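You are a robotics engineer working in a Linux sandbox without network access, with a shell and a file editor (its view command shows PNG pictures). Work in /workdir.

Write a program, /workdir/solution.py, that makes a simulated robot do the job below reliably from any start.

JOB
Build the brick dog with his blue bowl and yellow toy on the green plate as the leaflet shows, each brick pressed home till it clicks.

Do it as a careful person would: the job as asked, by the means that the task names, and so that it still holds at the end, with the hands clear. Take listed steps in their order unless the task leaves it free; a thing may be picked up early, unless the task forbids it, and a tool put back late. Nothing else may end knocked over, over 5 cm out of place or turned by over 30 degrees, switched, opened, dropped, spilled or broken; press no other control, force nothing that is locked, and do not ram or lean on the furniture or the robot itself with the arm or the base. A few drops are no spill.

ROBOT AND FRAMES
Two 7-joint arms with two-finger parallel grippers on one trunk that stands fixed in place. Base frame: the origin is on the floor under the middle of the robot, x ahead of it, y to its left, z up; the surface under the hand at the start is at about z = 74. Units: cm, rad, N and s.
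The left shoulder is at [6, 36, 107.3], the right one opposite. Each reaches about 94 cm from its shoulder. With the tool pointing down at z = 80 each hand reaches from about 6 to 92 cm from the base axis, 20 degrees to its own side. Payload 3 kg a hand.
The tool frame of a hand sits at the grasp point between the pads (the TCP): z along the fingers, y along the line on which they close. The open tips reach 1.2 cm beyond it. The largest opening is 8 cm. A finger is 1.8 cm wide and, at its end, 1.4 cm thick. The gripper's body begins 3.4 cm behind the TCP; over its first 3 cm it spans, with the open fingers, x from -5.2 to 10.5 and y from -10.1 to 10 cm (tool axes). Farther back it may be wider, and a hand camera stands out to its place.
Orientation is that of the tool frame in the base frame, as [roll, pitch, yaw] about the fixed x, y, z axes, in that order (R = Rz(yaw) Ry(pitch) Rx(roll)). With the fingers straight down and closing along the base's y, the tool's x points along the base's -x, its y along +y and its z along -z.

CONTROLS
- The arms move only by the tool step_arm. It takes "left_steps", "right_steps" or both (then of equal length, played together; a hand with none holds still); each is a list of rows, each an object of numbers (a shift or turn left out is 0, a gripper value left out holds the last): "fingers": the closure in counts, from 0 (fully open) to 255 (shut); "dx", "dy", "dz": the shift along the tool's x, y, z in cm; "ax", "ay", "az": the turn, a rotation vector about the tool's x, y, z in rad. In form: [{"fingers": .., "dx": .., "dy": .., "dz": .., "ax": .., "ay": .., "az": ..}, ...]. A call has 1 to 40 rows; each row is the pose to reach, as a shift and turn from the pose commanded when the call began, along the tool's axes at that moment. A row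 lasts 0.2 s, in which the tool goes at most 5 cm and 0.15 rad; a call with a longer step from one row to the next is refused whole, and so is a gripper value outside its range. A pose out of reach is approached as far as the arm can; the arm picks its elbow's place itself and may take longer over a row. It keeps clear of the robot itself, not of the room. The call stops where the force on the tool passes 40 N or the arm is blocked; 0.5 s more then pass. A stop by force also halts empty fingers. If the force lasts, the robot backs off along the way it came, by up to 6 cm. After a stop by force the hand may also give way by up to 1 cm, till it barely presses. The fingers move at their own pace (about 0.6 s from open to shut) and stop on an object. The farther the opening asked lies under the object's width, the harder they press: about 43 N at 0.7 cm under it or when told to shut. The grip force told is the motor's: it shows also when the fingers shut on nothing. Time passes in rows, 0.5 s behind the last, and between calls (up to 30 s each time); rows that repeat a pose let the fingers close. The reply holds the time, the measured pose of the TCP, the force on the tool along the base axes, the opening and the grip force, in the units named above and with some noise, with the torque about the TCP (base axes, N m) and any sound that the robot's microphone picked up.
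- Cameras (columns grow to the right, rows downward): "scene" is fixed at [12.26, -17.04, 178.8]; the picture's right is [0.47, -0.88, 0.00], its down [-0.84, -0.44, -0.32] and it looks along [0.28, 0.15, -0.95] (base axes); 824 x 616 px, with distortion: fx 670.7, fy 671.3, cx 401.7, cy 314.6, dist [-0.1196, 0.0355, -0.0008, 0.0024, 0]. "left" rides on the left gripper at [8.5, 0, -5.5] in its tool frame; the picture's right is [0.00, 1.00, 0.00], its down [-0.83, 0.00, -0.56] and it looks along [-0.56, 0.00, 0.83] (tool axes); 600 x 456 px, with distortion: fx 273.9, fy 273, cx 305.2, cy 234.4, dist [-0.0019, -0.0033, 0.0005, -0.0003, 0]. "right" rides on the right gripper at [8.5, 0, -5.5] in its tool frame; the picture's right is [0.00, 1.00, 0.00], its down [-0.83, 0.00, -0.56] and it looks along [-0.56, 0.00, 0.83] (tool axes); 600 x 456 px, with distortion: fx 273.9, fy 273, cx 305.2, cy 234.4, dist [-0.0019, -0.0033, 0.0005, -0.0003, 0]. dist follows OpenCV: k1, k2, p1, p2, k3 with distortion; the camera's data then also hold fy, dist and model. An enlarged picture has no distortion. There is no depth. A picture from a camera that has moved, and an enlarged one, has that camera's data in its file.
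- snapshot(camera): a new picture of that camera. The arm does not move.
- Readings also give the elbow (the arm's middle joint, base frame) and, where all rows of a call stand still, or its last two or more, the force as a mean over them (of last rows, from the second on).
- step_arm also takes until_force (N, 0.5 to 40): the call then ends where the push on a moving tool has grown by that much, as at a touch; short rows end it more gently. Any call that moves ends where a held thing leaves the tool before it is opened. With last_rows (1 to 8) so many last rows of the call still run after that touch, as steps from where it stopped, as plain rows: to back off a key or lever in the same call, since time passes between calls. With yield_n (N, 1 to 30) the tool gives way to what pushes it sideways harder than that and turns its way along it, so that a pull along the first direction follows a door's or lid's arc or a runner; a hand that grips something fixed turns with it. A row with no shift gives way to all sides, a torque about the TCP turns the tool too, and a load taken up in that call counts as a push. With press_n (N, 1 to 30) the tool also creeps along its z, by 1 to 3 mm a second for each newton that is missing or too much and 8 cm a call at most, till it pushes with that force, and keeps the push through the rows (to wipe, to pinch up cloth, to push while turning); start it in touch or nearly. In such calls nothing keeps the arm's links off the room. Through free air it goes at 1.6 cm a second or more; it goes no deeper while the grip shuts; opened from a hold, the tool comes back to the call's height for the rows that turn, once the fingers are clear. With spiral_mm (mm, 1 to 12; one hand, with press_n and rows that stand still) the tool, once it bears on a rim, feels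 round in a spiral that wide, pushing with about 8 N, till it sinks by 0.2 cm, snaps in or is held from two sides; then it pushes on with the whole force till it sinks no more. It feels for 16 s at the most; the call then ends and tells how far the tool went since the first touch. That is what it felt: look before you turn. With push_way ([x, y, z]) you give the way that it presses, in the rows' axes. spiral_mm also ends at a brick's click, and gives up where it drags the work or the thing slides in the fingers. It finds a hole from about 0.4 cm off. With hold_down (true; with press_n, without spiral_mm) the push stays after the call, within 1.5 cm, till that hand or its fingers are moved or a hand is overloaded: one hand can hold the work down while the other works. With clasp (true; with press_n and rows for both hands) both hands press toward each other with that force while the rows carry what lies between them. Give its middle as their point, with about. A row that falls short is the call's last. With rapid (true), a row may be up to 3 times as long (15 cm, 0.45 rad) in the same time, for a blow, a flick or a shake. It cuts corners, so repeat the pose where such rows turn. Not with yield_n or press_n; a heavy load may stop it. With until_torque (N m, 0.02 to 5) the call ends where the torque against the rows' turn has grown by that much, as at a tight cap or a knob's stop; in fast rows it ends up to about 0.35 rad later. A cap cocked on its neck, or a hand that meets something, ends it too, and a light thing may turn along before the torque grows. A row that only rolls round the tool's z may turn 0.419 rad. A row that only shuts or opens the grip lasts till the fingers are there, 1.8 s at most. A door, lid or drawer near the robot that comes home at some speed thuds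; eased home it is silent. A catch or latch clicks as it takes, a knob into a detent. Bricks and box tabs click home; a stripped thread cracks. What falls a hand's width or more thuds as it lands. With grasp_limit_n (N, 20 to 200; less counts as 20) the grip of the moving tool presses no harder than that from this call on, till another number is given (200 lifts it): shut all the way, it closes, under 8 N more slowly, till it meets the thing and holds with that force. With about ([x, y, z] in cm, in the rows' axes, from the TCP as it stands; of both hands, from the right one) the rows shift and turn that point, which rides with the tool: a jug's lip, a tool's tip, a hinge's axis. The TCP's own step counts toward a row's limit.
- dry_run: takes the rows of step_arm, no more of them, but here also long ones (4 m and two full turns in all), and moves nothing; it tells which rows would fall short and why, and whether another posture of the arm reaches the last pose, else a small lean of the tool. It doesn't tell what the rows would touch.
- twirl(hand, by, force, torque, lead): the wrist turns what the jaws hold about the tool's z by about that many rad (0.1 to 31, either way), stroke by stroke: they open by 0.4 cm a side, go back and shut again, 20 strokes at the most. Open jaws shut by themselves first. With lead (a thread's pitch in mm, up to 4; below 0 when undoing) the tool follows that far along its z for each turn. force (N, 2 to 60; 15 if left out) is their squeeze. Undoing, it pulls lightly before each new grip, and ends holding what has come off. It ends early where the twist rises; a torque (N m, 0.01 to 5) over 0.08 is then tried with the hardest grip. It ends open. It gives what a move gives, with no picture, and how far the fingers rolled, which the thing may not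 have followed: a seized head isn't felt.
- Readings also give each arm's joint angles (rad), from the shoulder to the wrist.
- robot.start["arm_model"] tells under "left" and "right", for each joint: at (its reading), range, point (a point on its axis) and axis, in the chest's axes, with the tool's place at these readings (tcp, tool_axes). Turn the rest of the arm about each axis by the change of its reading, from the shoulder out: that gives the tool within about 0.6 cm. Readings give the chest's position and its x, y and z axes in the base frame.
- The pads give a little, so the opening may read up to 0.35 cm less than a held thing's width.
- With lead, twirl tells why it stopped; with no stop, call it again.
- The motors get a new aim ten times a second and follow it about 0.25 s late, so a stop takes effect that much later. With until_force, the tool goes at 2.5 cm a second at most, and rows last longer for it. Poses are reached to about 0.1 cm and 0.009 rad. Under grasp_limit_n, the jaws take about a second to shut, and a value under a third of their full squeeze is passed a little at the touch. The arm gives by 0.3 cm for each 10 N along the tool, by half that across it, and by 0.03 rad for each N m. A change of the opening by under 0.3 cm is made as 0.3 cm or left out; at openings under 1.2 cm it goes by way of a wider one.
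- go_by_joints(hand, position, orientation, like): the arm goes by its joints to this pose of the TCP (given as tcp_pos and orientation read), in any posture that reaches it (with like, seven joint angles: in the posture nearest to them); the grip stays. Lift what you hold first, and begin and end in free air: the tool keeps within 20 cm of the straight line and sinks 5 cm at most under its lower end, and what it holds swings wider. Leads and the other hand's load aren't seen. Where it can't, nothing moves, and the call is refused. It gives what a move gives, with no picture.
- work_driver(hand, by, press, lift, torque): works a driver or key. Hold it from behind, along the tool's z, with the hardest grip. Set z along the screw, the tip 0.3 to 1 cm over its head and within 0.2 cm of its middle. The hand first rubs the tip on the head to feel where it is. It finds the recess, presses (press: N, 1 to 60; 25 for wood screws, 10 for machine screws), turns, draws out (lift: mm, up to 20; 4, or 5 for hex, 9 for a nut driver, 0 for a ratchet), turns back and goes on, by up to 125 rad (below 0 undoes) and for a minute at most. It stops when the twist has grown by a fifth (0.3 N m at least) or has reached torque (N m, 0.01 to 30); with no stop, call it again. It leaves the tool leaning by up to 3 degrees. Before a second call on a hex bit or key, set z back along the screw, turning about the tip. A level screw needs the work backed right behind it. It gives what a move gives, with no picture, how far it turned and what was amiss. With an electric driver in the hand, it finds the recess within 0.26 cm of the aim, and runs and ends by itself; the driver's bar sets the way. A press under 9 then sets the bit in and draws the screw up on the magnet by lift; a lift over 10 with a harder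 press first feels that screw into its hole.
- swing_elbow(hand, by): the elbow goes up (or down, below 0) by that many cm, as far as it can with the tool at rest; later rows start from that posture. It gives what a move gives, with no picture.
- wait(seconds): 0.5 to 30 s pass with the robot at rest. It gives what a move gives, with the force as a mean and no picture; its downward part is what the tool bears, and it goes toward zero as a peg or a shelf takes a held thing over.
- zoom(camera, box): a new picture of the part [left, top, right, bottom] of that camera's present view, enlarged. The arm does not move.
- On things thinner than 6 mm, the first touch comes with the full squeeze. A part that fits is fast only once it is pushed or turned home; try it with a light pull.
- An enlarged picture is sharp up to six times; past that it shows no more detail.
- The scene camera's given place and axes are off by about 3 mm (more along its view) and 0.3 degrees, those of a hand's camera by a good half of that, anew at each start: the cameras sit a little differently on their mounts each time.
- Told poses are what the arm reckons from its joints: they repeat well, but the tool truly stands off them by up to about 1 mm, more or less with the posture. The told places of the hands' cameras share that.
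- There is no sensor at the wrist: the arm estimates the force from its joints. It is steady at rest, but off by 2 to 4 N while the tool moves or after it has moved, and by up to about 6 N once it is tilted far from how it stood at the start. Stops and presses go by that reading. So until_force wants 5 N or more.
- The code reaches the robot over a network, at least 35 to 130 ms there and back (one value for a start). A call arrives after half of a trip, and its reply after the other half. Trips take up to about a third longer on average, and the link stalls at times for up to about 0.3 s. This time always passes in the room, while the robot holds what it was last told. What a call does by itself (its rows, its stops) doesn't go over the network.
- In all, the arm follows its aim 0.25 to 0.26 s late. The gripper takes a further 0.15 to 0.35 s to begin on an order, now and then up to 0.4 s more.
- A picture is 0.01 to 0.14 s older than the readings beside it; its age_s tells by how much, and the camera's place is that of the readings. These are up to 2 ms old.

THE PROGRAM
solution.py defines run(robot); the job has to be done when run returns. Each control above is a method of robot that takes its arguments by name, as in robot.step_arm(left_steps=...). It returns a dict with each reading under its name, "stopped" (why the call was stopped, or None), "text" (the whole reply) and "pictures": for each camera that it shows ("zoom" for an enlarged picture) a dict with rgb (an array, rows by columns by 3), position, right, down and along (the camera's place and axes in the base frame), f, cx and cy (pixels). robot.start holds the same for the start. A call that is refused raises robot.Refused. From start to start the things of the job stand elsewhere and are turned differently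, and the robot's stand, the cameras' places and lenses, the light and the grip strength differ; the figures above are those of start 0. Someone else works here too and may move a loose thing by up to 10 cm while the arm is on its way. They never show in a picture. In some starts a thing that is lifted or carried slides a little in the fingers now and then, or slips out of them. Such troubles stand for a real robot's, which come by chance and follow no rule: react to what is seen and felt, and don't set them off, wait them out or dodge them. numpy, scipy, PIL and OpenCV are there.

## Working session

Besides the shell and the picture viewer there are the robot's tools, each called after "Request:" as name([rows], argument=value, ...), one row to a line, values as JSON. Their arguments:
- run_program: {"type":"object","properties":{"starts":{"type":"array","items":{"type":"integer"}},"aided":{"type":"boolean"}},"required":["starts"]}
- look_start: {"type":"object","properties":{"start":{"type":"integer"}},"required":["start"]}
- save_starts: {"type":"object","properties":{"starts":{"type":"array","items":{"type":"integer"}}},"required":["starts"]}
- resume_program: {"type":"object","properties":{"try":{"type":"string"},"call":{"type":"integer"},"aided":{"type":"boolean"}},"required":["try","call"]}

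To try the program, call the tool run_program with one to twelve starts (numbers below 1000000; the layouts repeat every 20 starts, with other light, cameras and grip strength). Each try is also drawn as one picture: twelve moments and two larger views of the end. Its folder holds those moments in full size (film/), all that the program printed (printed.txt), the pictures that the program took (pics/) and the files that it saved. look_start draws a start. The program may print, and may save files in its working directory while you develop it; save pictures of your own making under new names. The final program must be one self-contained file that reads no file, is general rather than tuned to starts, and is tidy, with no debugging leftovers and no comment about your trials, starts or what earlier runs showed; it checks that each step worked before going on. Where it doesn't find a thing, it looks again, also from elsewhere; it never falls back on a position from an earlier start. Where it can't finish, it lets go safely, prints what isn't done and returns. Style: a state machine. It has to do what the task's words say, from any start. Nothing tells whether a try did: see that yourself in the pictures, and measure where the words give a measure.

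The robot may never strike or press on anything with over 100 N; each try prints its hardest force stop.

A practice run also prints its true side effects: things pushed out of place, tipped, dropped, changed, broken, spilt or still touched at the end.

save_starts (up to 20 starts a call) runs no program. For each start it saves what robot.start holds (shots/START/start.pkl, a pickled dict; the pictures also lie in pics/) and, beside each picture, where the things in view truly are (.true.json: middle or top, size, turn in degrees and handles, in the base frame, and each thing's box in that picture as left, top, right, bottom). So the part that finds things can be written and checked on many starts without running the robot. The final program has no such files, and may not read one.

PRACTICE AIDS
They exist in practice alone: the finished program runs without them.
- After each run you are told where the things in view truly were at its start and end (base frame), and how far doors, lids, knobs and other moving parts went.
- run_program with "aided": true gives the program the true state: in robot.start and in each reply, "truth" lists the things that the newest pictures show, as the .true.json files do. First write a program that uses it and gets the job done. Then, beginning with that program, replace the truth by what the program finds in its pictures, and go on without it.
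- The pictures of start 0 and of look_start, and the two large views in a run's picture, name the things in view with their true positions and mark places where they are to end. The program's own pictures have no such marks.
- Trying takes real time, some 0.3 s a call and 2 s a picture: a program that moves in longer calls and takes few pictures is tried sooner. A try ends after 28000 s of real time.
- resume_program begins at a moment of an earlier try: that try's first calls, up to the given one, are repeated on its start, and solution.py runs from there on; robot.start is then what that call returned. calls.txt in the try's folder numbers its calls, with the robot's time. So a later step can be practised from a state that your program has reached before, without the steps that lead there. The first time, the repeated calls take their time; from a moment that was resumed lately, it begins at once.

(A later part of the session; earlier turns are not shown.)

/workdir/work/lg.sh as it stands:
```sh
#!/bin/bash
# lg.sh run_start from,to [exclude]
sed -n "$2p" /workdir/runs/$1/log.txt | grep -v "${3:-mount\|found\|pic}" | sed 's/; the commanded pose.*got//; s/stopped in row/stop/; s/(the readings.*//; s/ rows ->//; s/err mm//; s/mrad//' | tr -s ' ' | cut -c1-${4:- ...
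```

```bash
cd /workdir && cat src/e_model.py
```

```text
# ---------------------------------------------------------------- the green plate and what is built on it

def paint_model(view, pose, count):
    """For each pixel the number of the model's part that shows there: 0 for the plate, -1 for none."""
    owners = np.full(view.blocked.shape, -1, np.int8)
    boxes = model_shape(count).boxes
    eye = apply(inverse(pose), view.eye)
    for index in sorted(range(len(boxes)), key=lambda i: (round(boxes[i][0][2], 1), -abs(sum(boxes[i])[0] / 2 - eye[0]))):
        low, high = boxes[index]
        owners[view.silhouette(apply(pose, corners_of(low, high + [0, 0, 0.15]))) > 0] = index
    return owners


STEP_COLOURS = np.int8([COLOUR_NAMES.index(step.kind.colour) for step in (BASE, *STEPS)])


def colour_agreement(tints, pose, count):
    """How well, from 0 to 1, the view's colours agree with the model in that pose."""
    owners = paint_model(tints.view, pose, count)
    expected = (owners >= 0) & (tints.view.blocked == 0)
    same = expected & (tints.labels == STEP_COLOURS[owners])
    return (0.6 * same.sum() + 0.4 * (expected & tints.filled).sum()) / max(1, (expected | tints.of("green")).sum())


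def has_moved(tints, pose, count):
    """Whether the view shows bare table where the model should be, or green where it should not."""
    expected, green = (paint_model(tints.view, pose, count) >= 0) & (tints.view.blocked == 0), tints.of("green")
    amiss = (expected & tints.bare | green & ~expected).sum()
    return amiss > max(0.3 * (expected | green).sum(), 20 * tints.view.scale_at(pose[:3, 3]) ** 2)


def plate_guesses(tints):
    """Poses in which the plate would cover the green that the view shows."""
    green = cv2.morphologyEx(np.uint8(tints.of("green")), cv2.MORPH_OPEN, np.ones((3, 3), np.uint8)) > 0
    green &= largest_patch(cv2.dilate(np.uint8(green), np.ones((15, 15), np.uint8)))
    if green.sum() < 400:
        return
    places = tints.view.on_level(pixels_of(green), TABLE + PLATE)[:, :2]
    middle, extent, angle = cv2.minAreaRect(np.float32(places))
    for quarter in range(4):
        seen = flat_pose(*middle, TABLE, np.radians(angle) + quarter * np.pi / 2)
        spare = (size_of(BASE.kind)[:2] - (extent[::-1] if quarter % 2 else extent)) / 2
        if spare.min() > -1.5:
            for x in {-spare[0], spare[0]} if abs(spare[0]) > 0.3 else {0}:
                for y in {-spare[1], spare[1]} if abs(spare[1]) > 0.3 else {0}:
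                    yield seen @ pose_of((x, y, 0))


def fit_model(views, count, guess, reach):
    """Fits the model near the guess. The studs' rims are easily taken for each other, so a poor fit is slid about."""
    def fit_from(start, reach):
        return fit_edges(views, model_shape(count), start, (1, 1, 0.12, 0.004, 0.004, 0.2), reach, levelled(guess))

    fits = [fit_from(guess, reach)]
    if 0 < fits[0].support < 0.75:
        edges = Edges(views[-1], model_shape(count), fits[0].pose, most=250)
        starts = [fits[0].pose @ pose_of((x, y, 0)) for x, y in product(np.linspace(-0.8, 0.8, 17), repeat=2)]
        fits += [fit_from(start, 0.08) for start in sorted(starts, key=lambda start: -edges.agreement(start).mean())[:3]]
    return max(fits, key=lambda fit: fit.support)


def fit_freely(view, count, guess):
    """Fits the model at whatever height it is seen, since the camera may sit nearer or farther than it is said to."""
    ray = (guess[:3, 3] - view.eye) / (guess[2, 3] - view.eye[2])
    return max((fit_edges([view], model_shape(count), shifted(guess, rise * ray), (1, 1, 0.5, 0.005, 0.005, 0.2), reach)
                for rise in np.linspace(-0.9, 0.9, 13) for reach in (0.12, 0.3)), key=lambda fit: fit.support)


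def find_model(tints, count, known=None):
    """The fit of the model in the view, or None. The studs repeat, so the colours choose among the likely poses."""
    def agreement(pose):
        return colour_agreement(tints, pose, count)

    guesses = sorted(plate_guesses(tints), key=agreement, reverse=True)[:2]
    fits = [] if known is None else [fit_model([tints.view], count, known, 0.3)]
    for guess in guesses:
        if fits and distance(guess, fits[0].pose) < 0.6 and abs(wrap(yaw_of(guess) - yaw_of(fits[0].pose))) < 0.06:
            break
        fits.append(fit_model([tints.view], count, guess, 0.45))
    marks = [agreement(fit.pose) + 0.3 * fit.support for fit in fits]
    if known is not None and distance(fits[0].pose, known) < 0.6:
        marks[0] += 0.02
    best = fits[int(np.argmax(marks))] if fits else None
    return best if best and best.support > 0.3 and agreement(best.pose) + 0.5 * best.support > 0.9 else None


def presence(view, pose, count):
    """How much better, from -1 to 1, the view shows that step's part on the model than what it is to cover."""
    shape = model_shape(count + 1)
    own, bare = Edges(view, shape, pose, [count + 1]), Edges(view, model_shape(count), pose, most=9999)
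    covered = shape.hides(bare.points, apply(inverse(pose), view.eye))
    if len(own.points) < 20 or covered.sum() < 20:
        return 0.0
    return float(own.agreement(pose).mean() - bare.agreement(pose)[covered].mean())


def has_risen(view, pose, count, place, height):
    """Whether the view shows the model's parts under that place lifted by so much."""
    shape, local = model_shape(count), apply(inverse(pose), place)
    gaps = [np.linalg.norm(np.clip(local, low, high) - local) for low, high in shape.boxes]
    owners = np.flatnonzero(np.array(gaps) < min(gaps) + 0.3)
    stayed, risen = (fit_edges([view], shape, raised(pose, rise), np.repeat((0.1, 0.03), 3), 0.12, owners=owners).support
                     for rise in (0, height))
    return risen > max(0.4, stayed + 0.1)


def studs_under(count):
    """The studs that that step's part goes onto."""
    step, studs = STEPS[count], model_shape(count).studs
    return studs[(np.abs(studs - seat_of(step)) < size_of(step.kind) * [0.5, 0.5, 0.1]).all(1)]


# ---------------------------------------------------------------- the part in the fingers

# How far the hand can lean either way close over the table.
LEANS = (-0.42, 0.8)


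class Load(namedtuple("Load", "kind pose")):
    """A part with its pose in the tool's frame."""

    @property
    def outline(self):
        return apply(self.pose, part_shape(self.kind).outline)

    @property
    def width(self):
        return float(np.ptp(self.outline[:, 1]))

    @property
    def bite(self):
        """How deep the part reaches in between the pads, on the side where it is less."""
        points = apply(self.pose, part_points(self.kind))
        depths = np.minimum(FINGERTIP - points[:, 2], 1.2 - np.abs(points[:, 0]))
        across = points[:, 1] - points[:, 1].mean()
        return min(depths[side * across > 0.3 * np.ptp(across)].max() for side in (-1, 1))

    @property
    def ready(self):
        """Whether it is held upright, by its middle and across the dog, so that it can go straight onto the model."""
        return abs(self.pose[0, 0]) > 0.995 and self.pose[2, 2] < -0.995 and abs(self.pose[0, 3]) < 0.65

    @property
    def upside_down(self):
        return self.pose[2, 2] > 0.9

    @property
    def tilt_left(self):
        """How far it still tilts when the hand leans as far as it can to bring the studs up."""
        lean = np.clip(np.arctan2(self.pose[0, 2], -self.pose[2, 2]), *LEANS)
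        return np.arccos(np.clip((hand_pose((0, 0, 0), 0, lean) @ self.pose)[2, 2], -1, 1))

    @property
    def rights_itself(self):
        return self.tilt_left < 0.5

    def resting(self):
        """The tool's pose for setting it down at the origin: so that it ends upright, or else flat on a face."""
        axis = self.pose[:3, 2 if abs(self.pose[1, 2]) < 0.7 else 0]
        lean = np.arctan2(axis[0], -axis[2])
        if not self.rights_itself:
            lean = np.mean(LEANS) + wrap(lean - np.mean(LEANS), np.pi / 2)
        tool = hand_pose((0, 0, 0), 0, np.clip(lean, *LEANS))
        outline, hand = apply(tool, self.outline), apply(tool, hand_points(self.width))
        return shifted(tool, -np.r_[outline[:, :2].mean(0), min(outline[:, 2].min(), hand[:, 2].min() - 0.1)])


def kind_seen(tints, load):
    """The load's kind or, where the view plainly shows that, the kind of the same shape in another colour."""
    view, twins = tints.view, [kind for kind in KINDS if kind[1:] == load.kind[1:]]
    own = cv2.erode(view.silhouette(apply(view.tool, load.outline)), np.ones((21, 21), np.uint8)) > view.blocked
    misses = colour_distances(tints.tints[own])[:, [COLOUR_NAMES.index(kind.colour) for kind in twins]]
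    votes = np.bincount(misses.argmin(1), minlength=len(twins))
    return twins[votes.argmax()] if votes.max() > max(200, 0.65 * votes.sum()) else load.kind


def fit_load(view, load):
    """Fits the part in the fingers, where it may have slid or turned, or be the other way up than it seemed."""
    shape, held = part_shape(load.kind), view.tool @ load.pose

    def best_fit(expected, turn, sideways):
        spread = np.repeat((0.25, turn), 3)
        fits = [fit_edges([view], shape, shifted(expected, view.tool[:3, :3] @ (0, side, slide)), spread, 0.2)
                for slide in np.arange(-0.9, 1.3, 0.3) for side in sideways]
        best = max(fits, key=lambda fit: fit.support).pose
        return fit_edges([view], shape, best, spread, 0.08, shifted(expected, best[:3, 3] - expected[:3, 3]))

    fit = best_fit(held, 0.005, (0,))
    for *way, margin in ((held, 0.005, (-0.25, 0.25), 0.0), (held, 0.15, (0,), 0.1), (flipped(load.kind, held), 0.005, (0,), 0.15)):
        if fit.support < 0.72:
            other = best_fit(*way)
            fit = other if other.support > fit.support + margin else fit
    return fit
```

```bash
cd /workdir && grep -n "found\|MOVED\|DROP\|risen\|PRINT" runs/034_start54/log.txt | cut -c1-110 | awk 'NR<=60'
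```

```text
12:  11.4     found ('[49.40 -30.24 74.05 y6.2]', 'agree 0.98')
18:  18.4     found ('[49.07 -30.59 74.14 y6.3]', 'agree 0.98')
24:  26.1     found ('[49.50 -30.16 74.23 y6.1]', 'agree 0.94')
32:  36.9     found ('[49.45 -30.53 74.34 y6.0]', 'agree 0.91')
38:  44.4     found ('[49.11 -30.32 74.21 y6.0]', 'agree 0.97')
109:  92.3     DROP white 2x2 brick at [-10.4   0.6   5.5] speed 3
111:  95.8 PRINT The white 2x2 brick has slipped out of the fingers.
147: 142.1     risen False
156: 151.0     found ('[49.29 -30.43 73.97 y6.1]', 'agree 0.97')
229: 197.3     risen True
245: 212.4 PRINT 1 of 17: the white 2x2 brick is home.
247: 212.4     found ('[49.08 -30.37 73.98 y4.6]', 'agree 0.96')
270: 238.4     found ('[49.05 -30.35 74.01 y4.5]', 'agree 0.98')
295: 253.4 PRINT 2 of 17: the white 2x2 brick is home.
297: 253.4     found ('[49.01 -30.32 74.00 y4.1]', 'agree 0.98')
317: 265.4     found ('[49.02 -30.32 73.99 y4.1]', 'agree 0.98')
341: 279.2 PRINT 3 of 17: the yellow 2x2 brick is home.
343: 279.2     found ('[49.05 -30.34 74.00 y3.9]', 'agree 0.98')
363: 292.8     found ('[49.04 -30.34 73.99 y3.9]', 'agree 0.85')
387: 306.4 PRINT 4 of 17: the blue 2x2 brick is home.
389: 306.4     found ('[49.06 -30.35 74.01 y3.9]', 'agree 0.86')
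409: 335.8     DROP orange 2x2 plate at [-6.9  1.9  7.4] speed 1
411: 339.1 PRINT The orange 2x2 plate has slipped out of the fingers.
441: 361.4     risen False
450: 365.5     found None
462: 377.5     found ('[39.26 -57.51 74.01 y-81.9]', 'agree 0.96')
481: 391.7     found ('[39.30 -57.46 74.01 y-81.8]', 'agree 0.97')
522: 418.2 PRINT 5 of 17: the orange 2x2 plate is home.
524: 418.2     found ('[39.18 -56.97 73.98 y-81.6]', 'agree 0.97')
544: 431.9     found ('[39.20 -56.93 74.03 y-81.8]', 'agree 0.91')
569: 447.3 PRINT 6 of 17: the brown 2x8 plate is home.
571: 447.3     found ('[39.23 -56.96 74.00 y-81.6]', 'agree 0.93')
592: 462.6     found ('[39.23 -56.98 73.99 y-81.6]', 'agree 0.94')
616: 477.0 PRINT 7 of 17: the brown 2x4 brick is home.
618: 477.0     found ('[39.20 -57.07 74.04 y-81.7]', 'agree 0.94')
641: 499.6     found ('[39.17 -57.02 74.00 y-81.7]', 'agree 0.91')
666: 514.3 PRINT 8 of 17: the white 2x2 brick is home.
668: 514.3     found ('[39.12 -56.97 74.00 y-81.6]', 'agree 0.89')
690: 535.0     found ('[39.16 -56.96 74.01 y-81.6]', 'agree 0.92')
715: 549.6 PRINT 9 of 17: the brown 2x2 brick is home.
719: 549.6     found ('[39.14 -56.87 74.02 y-81.8]', 'agree 0.92')
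739: 569.1     found ('[39.12 -56.88 74.01 y-81.7]', 'agree 0.92')
764: 583.6 PRINT 10 of 17: the black 2x2 plate is home.
766: 583.6     found ('[39.10 -56.89 74.00 y-81.5]', 'agree 0.91')
788: 594.6     found ('[39.13 -56.91 74.00 y-81.5]', 'agree 0.91')
813: 610.2 PRINT 11 of 17: the red 2x2 plate is home.
817: 610.2     found ('[39.15 -56.91 74.00 y-81.7]', 'agree 0.91')
835: 627.0     DROP brown 1x2 brick at [ 8.2 -4.9  8.1] speed 15
837: 630.2 PRINT The brown 1x2 brick has slipped out of the fingers.
895: 691.5     found ('[39.17 -56.95 74.02 y-81.9]', 'agree 0.90')
920: 705.9 PRINT 12 of 17: the brown 1x2 brick is home.
922: 705.9     found ('[39.22 -56.97 73.99 y-82.0]', 'agree 0.91')
944: 721.5     found ('[39.19 -56.98 74.00 y-81.9]', 'agree 0.89')
969: 737.6 PRINT 13 of 17: the beige 2x3 brick is home.
973: 737.6     found ('[39.22 -56.86 74.00 y-81.7]', 'agree 0.90')
993: 755.3     found ('[39.24 -56.93 74.01 y-81.8]', 'agree 0.91')
1019: 770.8 PRINT 14 of 17: the white 1x2 plate is home.
1021: 770.8     found ('[39.22 -56.86 73.99 y-81.6]', 'agree 0.91')
1043: 793.1     found ('[39.25 -56.83 74.01 y-81.6]', 'agree 0.91')
1068: 808.9 PRINT 15 of 17: the black 1x2 plate is home.
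```

```bash
cd /workdir && work/lg.sh 034_start54 409,462 "mount" 170; cat work/sh.py
```

```text
 335.8 DROP orange 2x2 plate at [-6.9 1.9 7.4] speed 1
 339.1 r 1 [ 41.76 -28.89 81.38] h60 [-0.1 -0.8 0.2] [-2 -1 2] F [0.4, -0.7, -0.3] o 0.0 j0.1/-0.0/-0.8 
 339.1 PRINT The orange 2x2 plate has slipped out of the fingers.
 339.1 RECOVER 4 orange 2x2 plate
 340.9 r 6 [ 41.8 -28.9 92. ] h60 [0. 0.1 0.5] [-2 -1 1] F [0.2, 1.1, 0.4] o 0.0 j0.1/0.1/-0.9 
 340.9 pic v087_4_RECOVER
 340.9 pic v088_4_RECOVER_z
 340.9 + black 2x2 plate [35.78 21.29 74.00 y67.7] 0.86 
 340.9 SCAN 4 orange 2x2 plate
 343.4 r 6 [ 49.06 -30.35 91. ] h94 [0.5 0.3 0.1] [-4 3 1] F [-0.7, -0.3, -0.3] o 0.0 j0.0/-0.0/-1.5 
 343.4 pic v089_4_SCAN
 343.4 pic v090_4_SCAN_z
 343.4 model [49.06 -30.36 74.01 y3.9] mm[-0. -0.1 -0. ] [ 1 0 -1] sup 0.87
 343.4 model [49.06 -30.36 74.01 y3.9] mm[-0. -0. 0.] [0 0 0] sup 0.87
 343.4 fallen? orange 2x2 plate ('[42.90 -28.80 76.16 y-176.6]', 'up[-0.05 0.77 0.63]', '0.71')
 343.4 + orange 2x2 plate [42.90 -28.80 76.16 y-176.6] 0.71 TUMBLED up[-0.05 0.77 0.63] 
 343.4 CHOOSE 4 orange 2x2 plate
 343.4 plan right orange 2x2 plate cost 8.5 ready True cpu 0.6
 343.4 APPROACH 4 orange 2x2 plate
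 349.4 r 5 [ 42.84 -27.91 83.99] h93 [-0.2 0.1 -0.6] [4 3 2] F [0.0, 0.0, 0.7] o 4.74 j0.1/-0.0/-1.4 
 349.4 pic v091_4_APPROACH
 349.4 pic v092_4_APPROACH_z
 349.4 model [49.07 -30.38 74.04 y3.9] mm[ 0.1 -0.2 0.3] [0 1 0] sup 0.82
 349.4 fallen? orange 2x2 plate ('[42.81 -28.72 75.96 y-176.4]', 'up[-0.05 0.77 0.64]', '0.88')
 349.4 + orange 2x2 plate [42.81 -28.72 75.96 y-176.4] 0.88 TUMBLED up[-0.05 0.77 0.64] 
 349.4 GRASP 4 orange 2x2 plate
 355.1 r 7 [ 42.75 -27.83 82.79] h94 [-0.3 -0.2 -0.2] [ 5 -1 -4] F [-1.0, -2.1, -0.6] o 4.74 j0.0/-0.9/-0.4 
 356.3 r 3 [ 42.75 -27.83 79.79] h94 [-0.4 -0.1 -0.3] [ 1 -1 -3] F [-3.2, -1.6, -1.4] o 4.74 j0.0/-1.0/-0.3 
 358.3 r 7 [ 42.75 -27.83 76.79] h94 [ 0.7 -0.7 0.4] [ 3 -2 -4] F [-2.5, -0.4, -0.6] o 4.74 j-0.0/-1.0/-0.3 until
 360.0 r 1 [ 42.78 -27.85 76.8 ] h94 [ 0.4 -0.6 0.2] [-1 -3 0] F [-2.3, -0.2, -0.8] o 3.13 j-0.0/-1.0/-0.3 
 361.4 r 4 [ 42.8 -27.86 77.6 ] h94 [-0.5 -0.2 0.5] [-3 -2 0] F [-1.1, -0.9, -4.3] o 3.13 j-0.0/-1.0/-0.3 
 361.4 pic v093_4_GRASP_z
 361.4 risen False
 362.9 r 4 [ 42.8 -27.86 80.8 ] h94 [-0.4 0.4 -0.7] [-3 -2 0] F [-0.2, -1.4, -2.5] o 3.13 j-0.0/-0.9/-0.4 
 362.9 pic v094_4_GRASP_z
 362.9 load mm[0.3 0. 0.9] [1 1 0] sup 0.93 in hand [ 0.05 -0. 1.13]
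 362.9 CARRY 4 orange 2x2 plate
 365.5 r 8 [ 56.82 -26.66 83.7 ] h94 [-0.3 0.3 -1.1] [ 6 -1 -2] F [-0.5, -0.2, -0.7] o 3.13 j0.3/-0.1/-1.5 
 365.5 pic v095_4_CARRY
 365.5 model [49.00 -30.16 74.01 y3.1] mm[-0.4 2. 0.1] [ 0 1 -14] sup 0.08
 365.5 found None
 365.5 SURVEY 4 orange 2x2 plate
 369.4 r 14 [ 36. -54. 108.] h-0 [0.3 0.1 0.8] [-1 -2 -2] F [0.8, 0.6, -0.7] o 3.1 j0.1/0.1/-0.6 thud, thud 
 371.5 l 4 [ 36. 54. 108.] h-0 [1. 0.8 0. ] [-4 2 -2] F [-1.0, -0.8, -0.2] o 4.0 j-0.6/-0.4/-0.1 
 371.5 pic v096_4_SURVEY
 371.5 pic v097_4_SURVEY
 374.7 r 11 [ 36. -18. 108.] h-0 [0.1 0.3 0. ] [ 1 1 -6] F [-0.1, -1.0, 0.4] o 3.1 j0.7/0.5/0.1 
 377.5 l 11 [ 36. 18. 108.] h-0 [ 1.3 -0.3 -0.3] [-6 2 0] F [2.2, -1.3, 0.8] o 4.0 j0.0/-0.0/0.5 
 377.5 pic v098_4_SURVEY
 377.5 pic v099_4_SURVEY
 377.5 model [39.26 -57.51 74.01 y-81.9] mm[0.4 0.5 0.1] [0 0 0] sup 0.67
 377.5 model [39.23 -57.51 74.01 y98.4] mm[-0.4 -0.3 0.1] [0 0 5] sup 0.54
 377.5 found ('[39.26 -57.51 74.01 y-81.9]', 'agree 0.96')
# usage: sh.py cols scale run:n,n,n ...
from dv import *
pats=[f'{a.split(":")[0]}/v{int(n):03d}_' for a in sys.argv[3:] for n in a.split(':')[1].split(',')]
show(pats,int(sys.argv[1]),float(sys.argv[2]))
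```

```bash
cd /workdir/work && python sh.py 2 1.0 034_start54:92,93,94,95
```

```text
(no output)
```

View /workdir/work/m0.png

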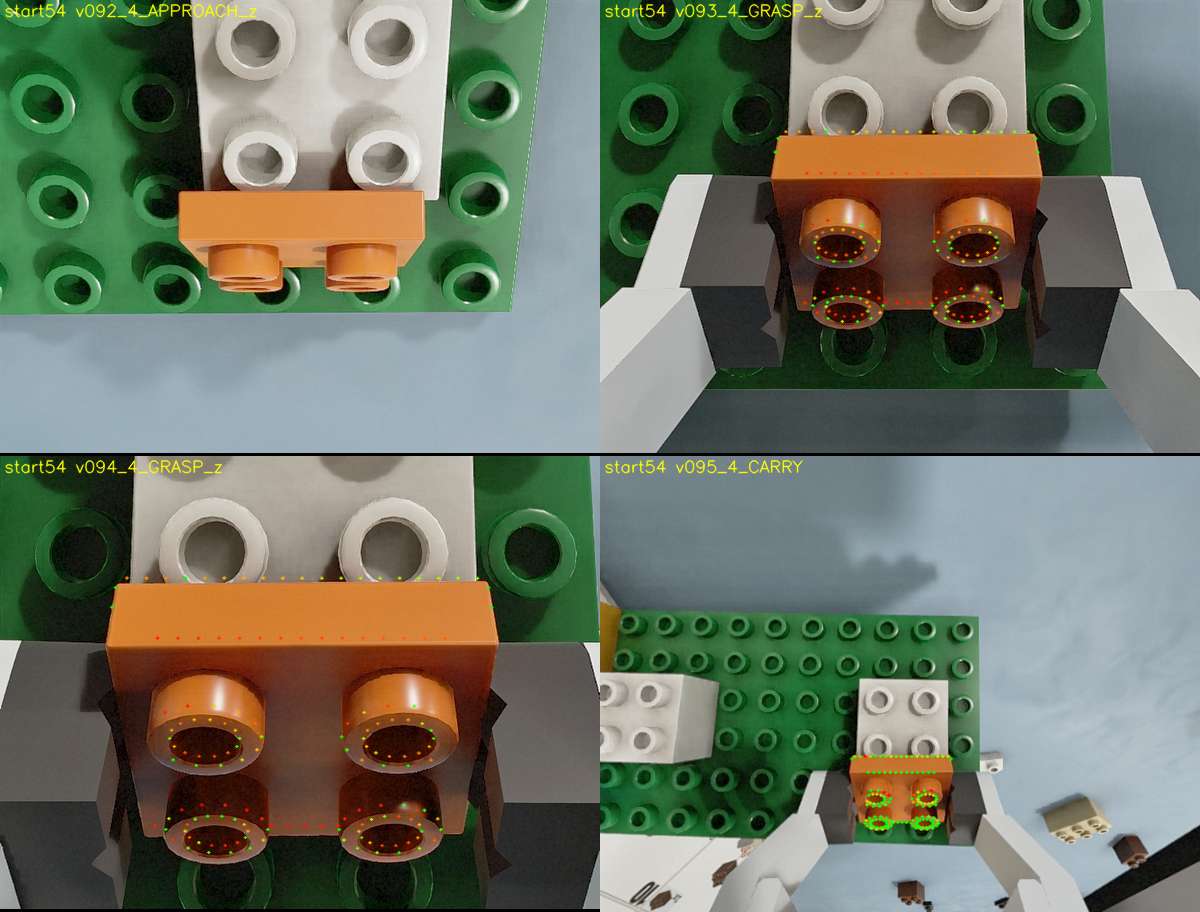

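```bash
cd /workdir && cat src/f_room.py src/h_plan.py
```

```text
# ---------------------------------------------------------------- what stands where

class Room:
    """The table, the leaflet, the model and the loose things, as last seen."""

    def __init__(self):
        self.table = self.leaflet = self.model = None
        self.built = 0
        self.things = []

    def block_surroundings(self, view):
        """Masks out all that is off the table or behind the leaflet."""
        view.blocked |= 1 - view.silhouette_ahead(np.c_[self.table, np.full(len(self.table), TABLE)])
        if self.leaflet is not None:
            view.blocked |= view.silhouette_ahead(apply(self.leaflet, LEAFLET), 2)

    def inset(self, place):
        """How far the place lies inside the table's edge."""
        return cv2.pointPolygonTest(self.table, (float(place[0]), float(place[1])), True)

    def surplus(self, kind):
        """How many more loose parts of that kind are known than the model still needs."""
        return sum(thing.kind == kind for thing in self.things) - sum(step.kind == kind for step in STEPS[self.built:])

    def on_model(self, thing):
        """Whether any of the thing lies over the green plate."""
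        places = apply(inverse(self.model), np.r_[thing.outline, [thing.centre]])[:, :2]
        return bool((np.abs(places) < size_of(BASE.kind)[:2] / 2 - 0.25).all(1).any())

    def hidden_share(self, thing, eye):
        """How much of the thing the model hides from that place."""
        local = inverse(self.model)
        upper = thing.outline[thing.outline[:, 2] >= thing.centre[2]]
        return model_shape(self.built).hides(apply(local, upper), apply(local, eye)).mean()

    def model_mask(self, tints):
        grow = 2 * int(0.2 * tints.view.scale_at(self.model[:3, 3])) + 3
        model = paint_model(tints.view, self.model, self.built) >= 0
        return cv2.dilate(np.uint8(model), np.ones((grow, grow), np.uint8)) > 0

    def unexplained(self, tints):
        """Forgets the things that the view shows to be gone; gives the patches that no known thing accounts for."""
        view = tints.view
        model = self.model_mask(tints)
        explained = model.copy()
        for thing in list(self.things):
            pixels = view.project(thing.outline)
            in_view = view.shows(pixels).mean()
            if in_view == 0 or view.depths(thing.outline).min() < 2:
                continue
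            shown = (view.silhouette(thing.outline) > 0) & (view.blocked == 0) & ~model
            scale = view.scale_at(thing.centre)
            filled = tints.filled[shown].mean() if shown.sum() > 1.5 * scale ** 2 else 1.0
            if in_view == 1 and (filled < 0.7 or thing.kind is None) or in_view > 0.5 and filled < 0.25:
                self.things.remove(thing)
            else:
                explained |= view.silhouette(thing.outline, int(0.45 * scale) + 1) > 0
        return list(tints.blobs(~explained))

    def read(self, tints, wanted):
        """Takes note of the things on the table in the patches that reach into the mask, and gives them."""
        view, model, found = tints.view, self.model_mask(tints), []
        patches = [(patch, scale, view.shows_whole(patch)) for patch, scale in tints.blobs(~model)]
        blocked, view.blocked = view.blocked, view.blocked | model
        while patches:
            patch, scale, whole = patches.pop()
            if not (patch & wanted).any():
                continue
            part = recognise(tints, patch, whole)
            found.append(part or lump_of(view, patch))
            if part:
                rest = patch & (view.silhouette(part.outline, int(0.15 * scale) + 1) == 0)
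                patches += [(piece, scale, whole) for piece, _ in tints.blobs(rest) if tints.shady[piece].mean() < 0.5]
        view.blocked = blocked
        return [thing for thing in found if self.add(thing)]

    def fallen(self, tints, kind, wanted, ignored=()):
        """The part of that kind that lies anyhow, on the model or off it, where it reaches into the mask; or None."""
        view, colour, shape = tints.view, COLOUR_NAMES.index(kind.colour), model_shape(self.built)
        fit = fit_model([view], self.built, self.model, 0.3)
        model = fit.pose if fit.support > 0.4 and distance(fit.pose, self.model) < 0.6 else self.model
        owners, misses = paint_model(view, model, self.built), colour_distances(tints.tints)
        to_model = np.take_along_axis(misses, np.intp(STEP_COLOURS[owners])[..., None], -1)[..., 0]
        foreign = (misses[..., colour] < 0.35) & ((owners < 0) | (misses[..., colour] + 0.03 < to_model))
        for thing in self.things:
            if thing.upright and thing.score > SURE and thing not in ignored:
                foreign &= view.silhouette(thing.outline, 2) == 0
        relief = Relief(self, view.eye, self.built, [*ignored, *(thing for thing in self.things if thing.kind is None)])
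        behind = Edges(view, shape, model, most=4000)
        showing = behind.agreement(model) if len(behind.points) else np.zeros(0)

        def doubt(part):
            local = inverse(part.pose)
            hidden = part_shape(kind).hides(apply(local @ model, behind.points), apply(local, view.eye))
            return max(0, showing[hidden].sum() / (hidden.sum() + 20) - 0.25) + 0.25 * (not self.bears(part, relief))

        view.covers, parts = [(shape, model)], []
        for patch, _ in tints.blobs(foreign, 1.0):
            if (patch & wanted).any():
                floors = relief.floors(view.eye, view.on_level(pixels_of(patch).mean(0), TABLE))
                guesses = [thing.pose for thing in ignored if thing.kind == kind]
                parts.append(recognise_fallen(tints, patch, kind, floors, guesses, doubt))
        return best_of(filter(None, parts), LIKELY)

    def bears(self, part, relief):
        """Whether the part can rest in that pose: borne round its middle, and neither inside the model nor the table."""
        points = np.r_[apply(part.pose, part_points(part.kind)), part.outline]
        local = apply(inverse(self.model), points)
        inside = max(np.minimum(local - low, high - local).min(1).max() for low, high in model_shape(self.built).boxes)
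        borne = np.float32(points[relief.gaps(points, 0.2) < 0.55, :2])
        return (max(inside, TABLE - points[:, 2].min()) < 0.55 and len(borne) > 2
                and cv2.pointPolygonTest(cv2.convexHull(borne), part.centre[:2].tolist(), True) > -0.4)

    def add(self, thing):
        """A part takes the place of what was thought to lie there; a lump does not push out a part."""
        near = [other for other in self.things if np.linalg.norm((other.centre - thing.centre)[:2]) < 1.6]
        if thing.kind is None and any(other.kind for other in near):
            return False
        thing.inspected = any(other.inspected for other in near)
        self.things = [other for other in self.things if other not in near] + [thing]
        return True


class Relief:
    """The height of everything on the table round some places."""

    CELL, BORDER = 0.2, 22.0

    def __init__(self, room, places, built, ignored=()):
        places = np.atleast_2d(places)[:, :2]
        self.origin = places.min(0) - self.BORDER
        self.size = np.int32((np.ptp(places, axis=0) + 2 * self.BORDER) / self.CELL)
        self.heights = np.zeros(self.size, np.float32)
        self.grown = {}
        solids = [thing.outline for thing in room.things if thing not in ignored]
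        if built is not None:
            solids += [apply(room.model, corners_of(low, high + [0, 0, STUD_HEIGHT]))
                       for low, high in model_shape(built).boxes]
        for solid in sorted(solids, key=lambda points: points[:, 2].max()):
            hull = cv2.convexHull(np.float32((solid[:, 1::-1] - self.origin[::-1]) / self.CELL))
            cv2.fillConvexPoly(self.heights, np.int32(np.round(hull * 8)), solid[:, 2].max() - TABLE, shift=3)
        if room.leaflet is not None:
            x, y = (self.origin[axis] - room.leaflet[axis, 3] + np.arange(self.size[axis]) * self.CELL for axis in (0, 1))
            back, side = (np.add.outer(x * room.leaflet[0, axis], y * room.leaflet[1, axis]) for axis in (0, 1))
            depth, half, top = LEAFLET.max(0)
            paper = np.clip(back * LEAFLET_SLOPE, 0, top) * (back < depth + 1) * (np.abs(side) < half + 1)
            self.heights = np.maximum(self.heights, np.float32(paper))

    def gaps(self, points, margin):
        """How far each point lies over whatever is within the margin of it."""
        if margin not in self.grown:
            size = 2 * round(margin / self.CELL) + 1
            wide = cv2.dilate(self.heights, cv2.getStructuringElement(cv2.MORPH_ELLIPSE, (size, size)))
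            self.grown[margin] = TABLE + wide + 0.5 * margin * (wide > 0)
        cells = np.clip(np.int32(np.round((points[..., :2] - self.origin) / self.CELL)), 0, self.size - 1)
        return points[..., 2] - self.grown[margin][cells[..., 0], cells[..., 1]]

    def floors(self, eye, spot):
        """The heights that a part can lie on if it shows in front of that spot of the table."""
        ray = np.linspace(spot, eye, 150)
        gaps = self.gaps(ray, 0.2)
        seen = np.arange(len(ray)) > np.flatnonzero(gaps < 0).max(initial=-1)
        levels = (ray[:, 2] - gaps)[seen & (gaps < 2.2)]
        return [levels[np.round(levels / 1.5) == band].mean() for band in np.unique(np.round(levels / 1.5))]

    def crowding(self, points):
        """A cost for how near the points come to anything; infinite where they would touch."""
        for margin, cost in ((1.2, 0.0), (0.8, 0.5), (0.4, 2.0), (0.2, 6.0)):
            if self.gaps(points, margin).min() > 0:
                return cost
        return np.inf


# ---------------------------------------------------------------- choosing grasps and places

# A way to take a thing: the tool's pose, the opening beforehand, and how the part will then sit in the hand.
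Grasp = namedtuple("Grasp", "cost arm tool opening load")
DETOUR = 10.0
HOVER = 7.0
RELEASE = 0.9


def grip(kind, pose, closing, skew=0.0, lean=0.0, slide=0.0, shy=0.0):
    """The tool's pose for taking a part with the pads closing along that direction.

    slide: how far from the part's middle; shy: how far the fingers stay back.
    """
    turn = flat_pose(0, 0, 0, np.arctan2(-closing[0], closing[1]) + skew) @ pose_of(turn=(np.arcsin(closing[2]), 0, 0))
    lengthwise = max(pose[:3, :3].T, key=lambda axis: abs(axis @ turn[:3, 0]))
    centre = apply(pose, (0, 0, kind.height / 2)) + slide * lengthwise
    floor = apply(pose, corners_of(*box_of(kind)))[:, 2].min()
    back = max(0.9, FINGERTIP + (floor + 0.14 + 0.9 * abs(np.sin(lean)) - centre[2]) / np.cos(lean))
    return shifted(turn @ hand_pose((0, 0, 0), 0, lean), centre) @ pose_of((0, 0, -back - shy))


def closings(kind, pose, variety):
    """Directions in which the pads can close on a part, each with the part's axis and the angle between the two."""
    for axis in (1, 0, 2) if variety or kind.along == kind.across else (1,):
        way = pose[:3, axis]
        steeper = max(np.delete(pose[:3, :3], axis, 1).T, key=lambda other: abs(other[2]))
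        steeper = steeper * np.sign(steeper[2])
        for rise in {np.clip(way[2], -0.43, 0.43), 0.0 if abs(way[2]) > 0.08 else way[2]}:
            misfit = np.arcsin(rise / np.hypot(way[2], steeper[2])) - np.arctan2(way[2], steeper[2])
            if abs(misfit) < 0.5 and size_of(kind)[axis] < 7:
                for sign in (1, -1):
                    yield sign * (np.cos(misfit) * way + np.sin(misfit) * steeper), axis, abs(misfit)


def grips(kind, pose, variety):
    """Ways to hold a part, each with a cost, the tool's pose and the load.

    variety: 0 for straight across the dog alone; 1 for askew, leaning, by an end or crosswise too; 2 for all there is.
    """
    end = (kind.along - 2) * PITCH / 2
    skews = (0,) if kind.along > 3 else (0, -0.3, 0.3, -0.55, 0.55, -0.78, 0.78)[:(1, 5, 7)[variety]]
    leans = (0, 0.3, -0.25, 0.55, *LEANS)[:(1, 4, 6)[variety]]
    if kind.along > 3:
        slides = (0, -end / 2, end / 2, -end, end, -end - 1.4, end + 1.4)[:(1, 5, 7)[variety]]
    else:
        slides = (0, -0.7, 0.7, -1.4, 1.4)[:(1, 1, 5)[variety]]
    shies = (0, 0.3, 0.6, -0.5)[:(1, 1, 4)[variety]]
    for closing, axis, misfit in closings(kind, pose, variety):
        part = pose @ flat_pose(0, 0, 0, np.pi / 2) if kind.along == kind.across and axis == 0 else pose
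        for skew, lean, slide, shy in product(skews, leans, slides if axis or kind.along < 4 else (0,), shies):
            tool = grip(kind, pose, closing, skew, lean, slide, shy)
            load = Load(kind, inverse(tool) @ part)
            bite = load.bite
            if load.outline[:, 2].min() > -3.0 and bite > 0.25:
                detours = 0 if load.ready else 1 + 0.6 * load.tilt_left if load.rights_itself else 2 if load.upside_down else 4
                awkward = 14 * abs(skew) + 8 * abs(lean) + 0.3 * abs(slide) + 4 * abs(shy) + 6 * misfit + 30 * max(0, 0.45 - bite)
                yield DETOUR * detours + awkward, tool, load


def grasps(room, arms, thing, built, variety, refused=lambda arm, tool: False):
    """The best few ways for these arms to take a part from among the other things."""
    pose = levelled(thing.pose) if thing.upright else thing.pose
    relief = Relief(room, pose[:3, 3], built, [thing])
    found = []
    for cost, tool, load in sorted(grips(thing.kind, pose, variety), key=lambda way: way[0]):
        if len(found) > 7 and cost > found[7].cost:
            break
        strains = [np.inf if refused(arm, tool) else arm.strain(tool) for arm in arms]
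        if min(strains) < np.inf:
            crowding, opening = min((relief.crowding(apply(tool, hand_points(load.width + spare))) + more, load.width + spare)
                                    for spare, more in ((1.6, 0), (0.8, 0.7)) if load.width + spare <= 8.05 or more)
            found += [Grasp(cost + crowding + strain, arm, tool, opening, load)
                      for arm, strain in zip(arms, strains) if crowding + strain < np.inf and opening <= 8]
            found.sort(key=lambda grasp: grasp.cost)
    return found[:8]


def squared_up(pose):
    """A part's pose in the tool's frame once the pads have turned it to lie flat against them."""
    axis = max(pose[:3, :3].T, key=lambda axis: abs(axis[1]))
    turn = np.cross(axis * np.sign(axis[1]), [0, 1, 0])
    sine = max(np.linalg.norm(turn), 1e-9)
    return pose_of(turn=turn * np.arcsin(sine) / sine) @ pose


def seat_pose(model, step, quarter):
    return model @ flat_pose(*seat_of(step), quarter * np.pi / 2)


def seatings(room, arm, load):
    """The ways to set the load on the next step's seat, the best first: each a cost and the part's quarter turns."""
    step = STEPS[room.built]
    relief = Relief(room, room.model[:3, 3], None)
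    beside_dog = seat_of(step)[1] != 0
    found = []
    for quarter in range(4) if beside_dog else (0, 2):
        tool = seat_pose(room.model, step, quarter) @ inverse(load.pose)
        camera = apply(inverse(room.model), apply(tool, (6, 0, 0)))
        off_plate = np.maximum(np.abs(camera[:2]) - size_of(BASE.kind)[:2] / 2, 0).sum()
        cost = relief.crowding(apply(tool, hand_points(2 * PITCH + RELEASE))) + arm.strain(tool) + 0.3 * off_plate
        if cost < np.inf:
            found.append((cost + 0.1 * abs(arm.wrist_turn(tool) - arm.wrist_turn(arm.aim)), quarter))
    return sorted(found)


def sidestep(count):
    """The way, in the model's axes, that leads from that step's seat away from a neighbour that touches it."""
    step = STEPS[count]
    for other in STEPS[:count]:
        if other.row == step.row and other.level + other.kind.height > step.level + 0.1:
            if other.column + other.kind.along == step.column:
                return np.array([1.0, 0, 0])
            if other.column == step.column + step.kind.along:
                return np.array([-1.0, 0, 0])
    return np.zeros(3)


def free_spot(room, arm, taker, refused):
    """A tool pose in which the arm can set its load down so that the taker gets at it at any time, or None."""
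    load, resting = arm.load, arm.load.resting()
    (x0, y0), (x1, y1) = room.table.min(0), room.table.max(0)
    places = [np.array([x, y]) for x in np.arange(x0, x1, 3.0) for y in np.arange(y0, y1, 3.0)]
    radius = np.linalg.norm(size_of(load.kind)[:2]) / 2
    places = [place for place in places if room.inset(place) > radius + 4
              and 33 < np.linalg.norm(place - taker.shoulder) < 68 and 31 < np.linalg.norm(place - arm.shoulder) < 70]
    if not places:
        return None
    places.sort(key=lambda place: np.linalg.norm(place - arm.aim[:2, 3]) + 0.5 * np.linalg.norm(place - room.model[:2, 3]))
    relief = Relief(room, np.array(places), len(STEPS))
    demands = ((0.0, 2.4), (1.0, 2.4), (4.0, 2.4), (9.0, 1.2))
    for (tolerated, margin), place, heading in product(demands, places, np.arange(8) * np.pi / 4):
        tool = flat_pose(*place, TABLE, heading) @ resting
        if arm.strain(tool) > tolerated or relief.gaps(apply(tool, load.outline), margin).min() < -0.01 or refused(arm, tool):
            continue
        part = levelled(tool @ load.pose)
        again = min(relief.crowding(apply(next_, hand_points(4.8))) + taker.strain(next_)
                    for next_ in (grip(load.kind, part, sign * part[:3, 1]) for sign in (1, -1)))
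        if again + relief.crowding(apply(tool, hand_points(min(8.0, arm.opening + 1.6)))) <= tolerated:
            return tool
    return None


# Where the hands meet to pass a part, and how far apart they start.
MEETING, APART = np.array([44.0, 0.0, 102.0]), 7.0


def hanging(arm, tool):
    """The pose, pointing down, from which the arm tips its hand up to point across at the other one."""
    side = np.sign(arm.shoulder[1])
    return shifted(pose_of(turn=(side * np.pi / 2, 0, 0)) @ shifted(tool, -tool[:3, 3]), MEETING + [0, side * 19, -2])


def handovers(giver, taker):
    """Ways to pass an upside-down load, the best first: the giver's pose and the taker's grasp from the other side."""
    kind, found = giver.load.kind, []
    givers_hand = KDTree(apply(inverse(giver.load.pose), hand_points(min(8.0, giver.opening + 1.6))))
    across = pose_of(turn=(-np.sign(giver.shoulder[1]) * np.pi / 2, 0, 0))
    for cost, held, load in grips(kind, np.eye(4), 1):
        if cost < DETOUR + 1.5 and all(givers_hand.query(apply(held, hand_points(load.width + spare)))[0].min() > 0.45
                                       for spare in (0, 1.6)):
            for heading in np.arange(16) * np.pi / 8:
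                give = shifted(across @ hand_pose((0, 0, 0), heading), MEETING)
                take = give @ giver.load.pose @ held
                turns = [abs(arm.wrist_turn(hanging(arm, tool))) for arm, tool in ((giver, give), (taker, take))]
                if max(turns) < WRIST_RANGE:
                    found.append((give, Grasp(cost + max(turns), taker, take, min(8.0, load.width + 1.6), load)))
    return sorted(found, key=lambda way: way[1].cost)
```

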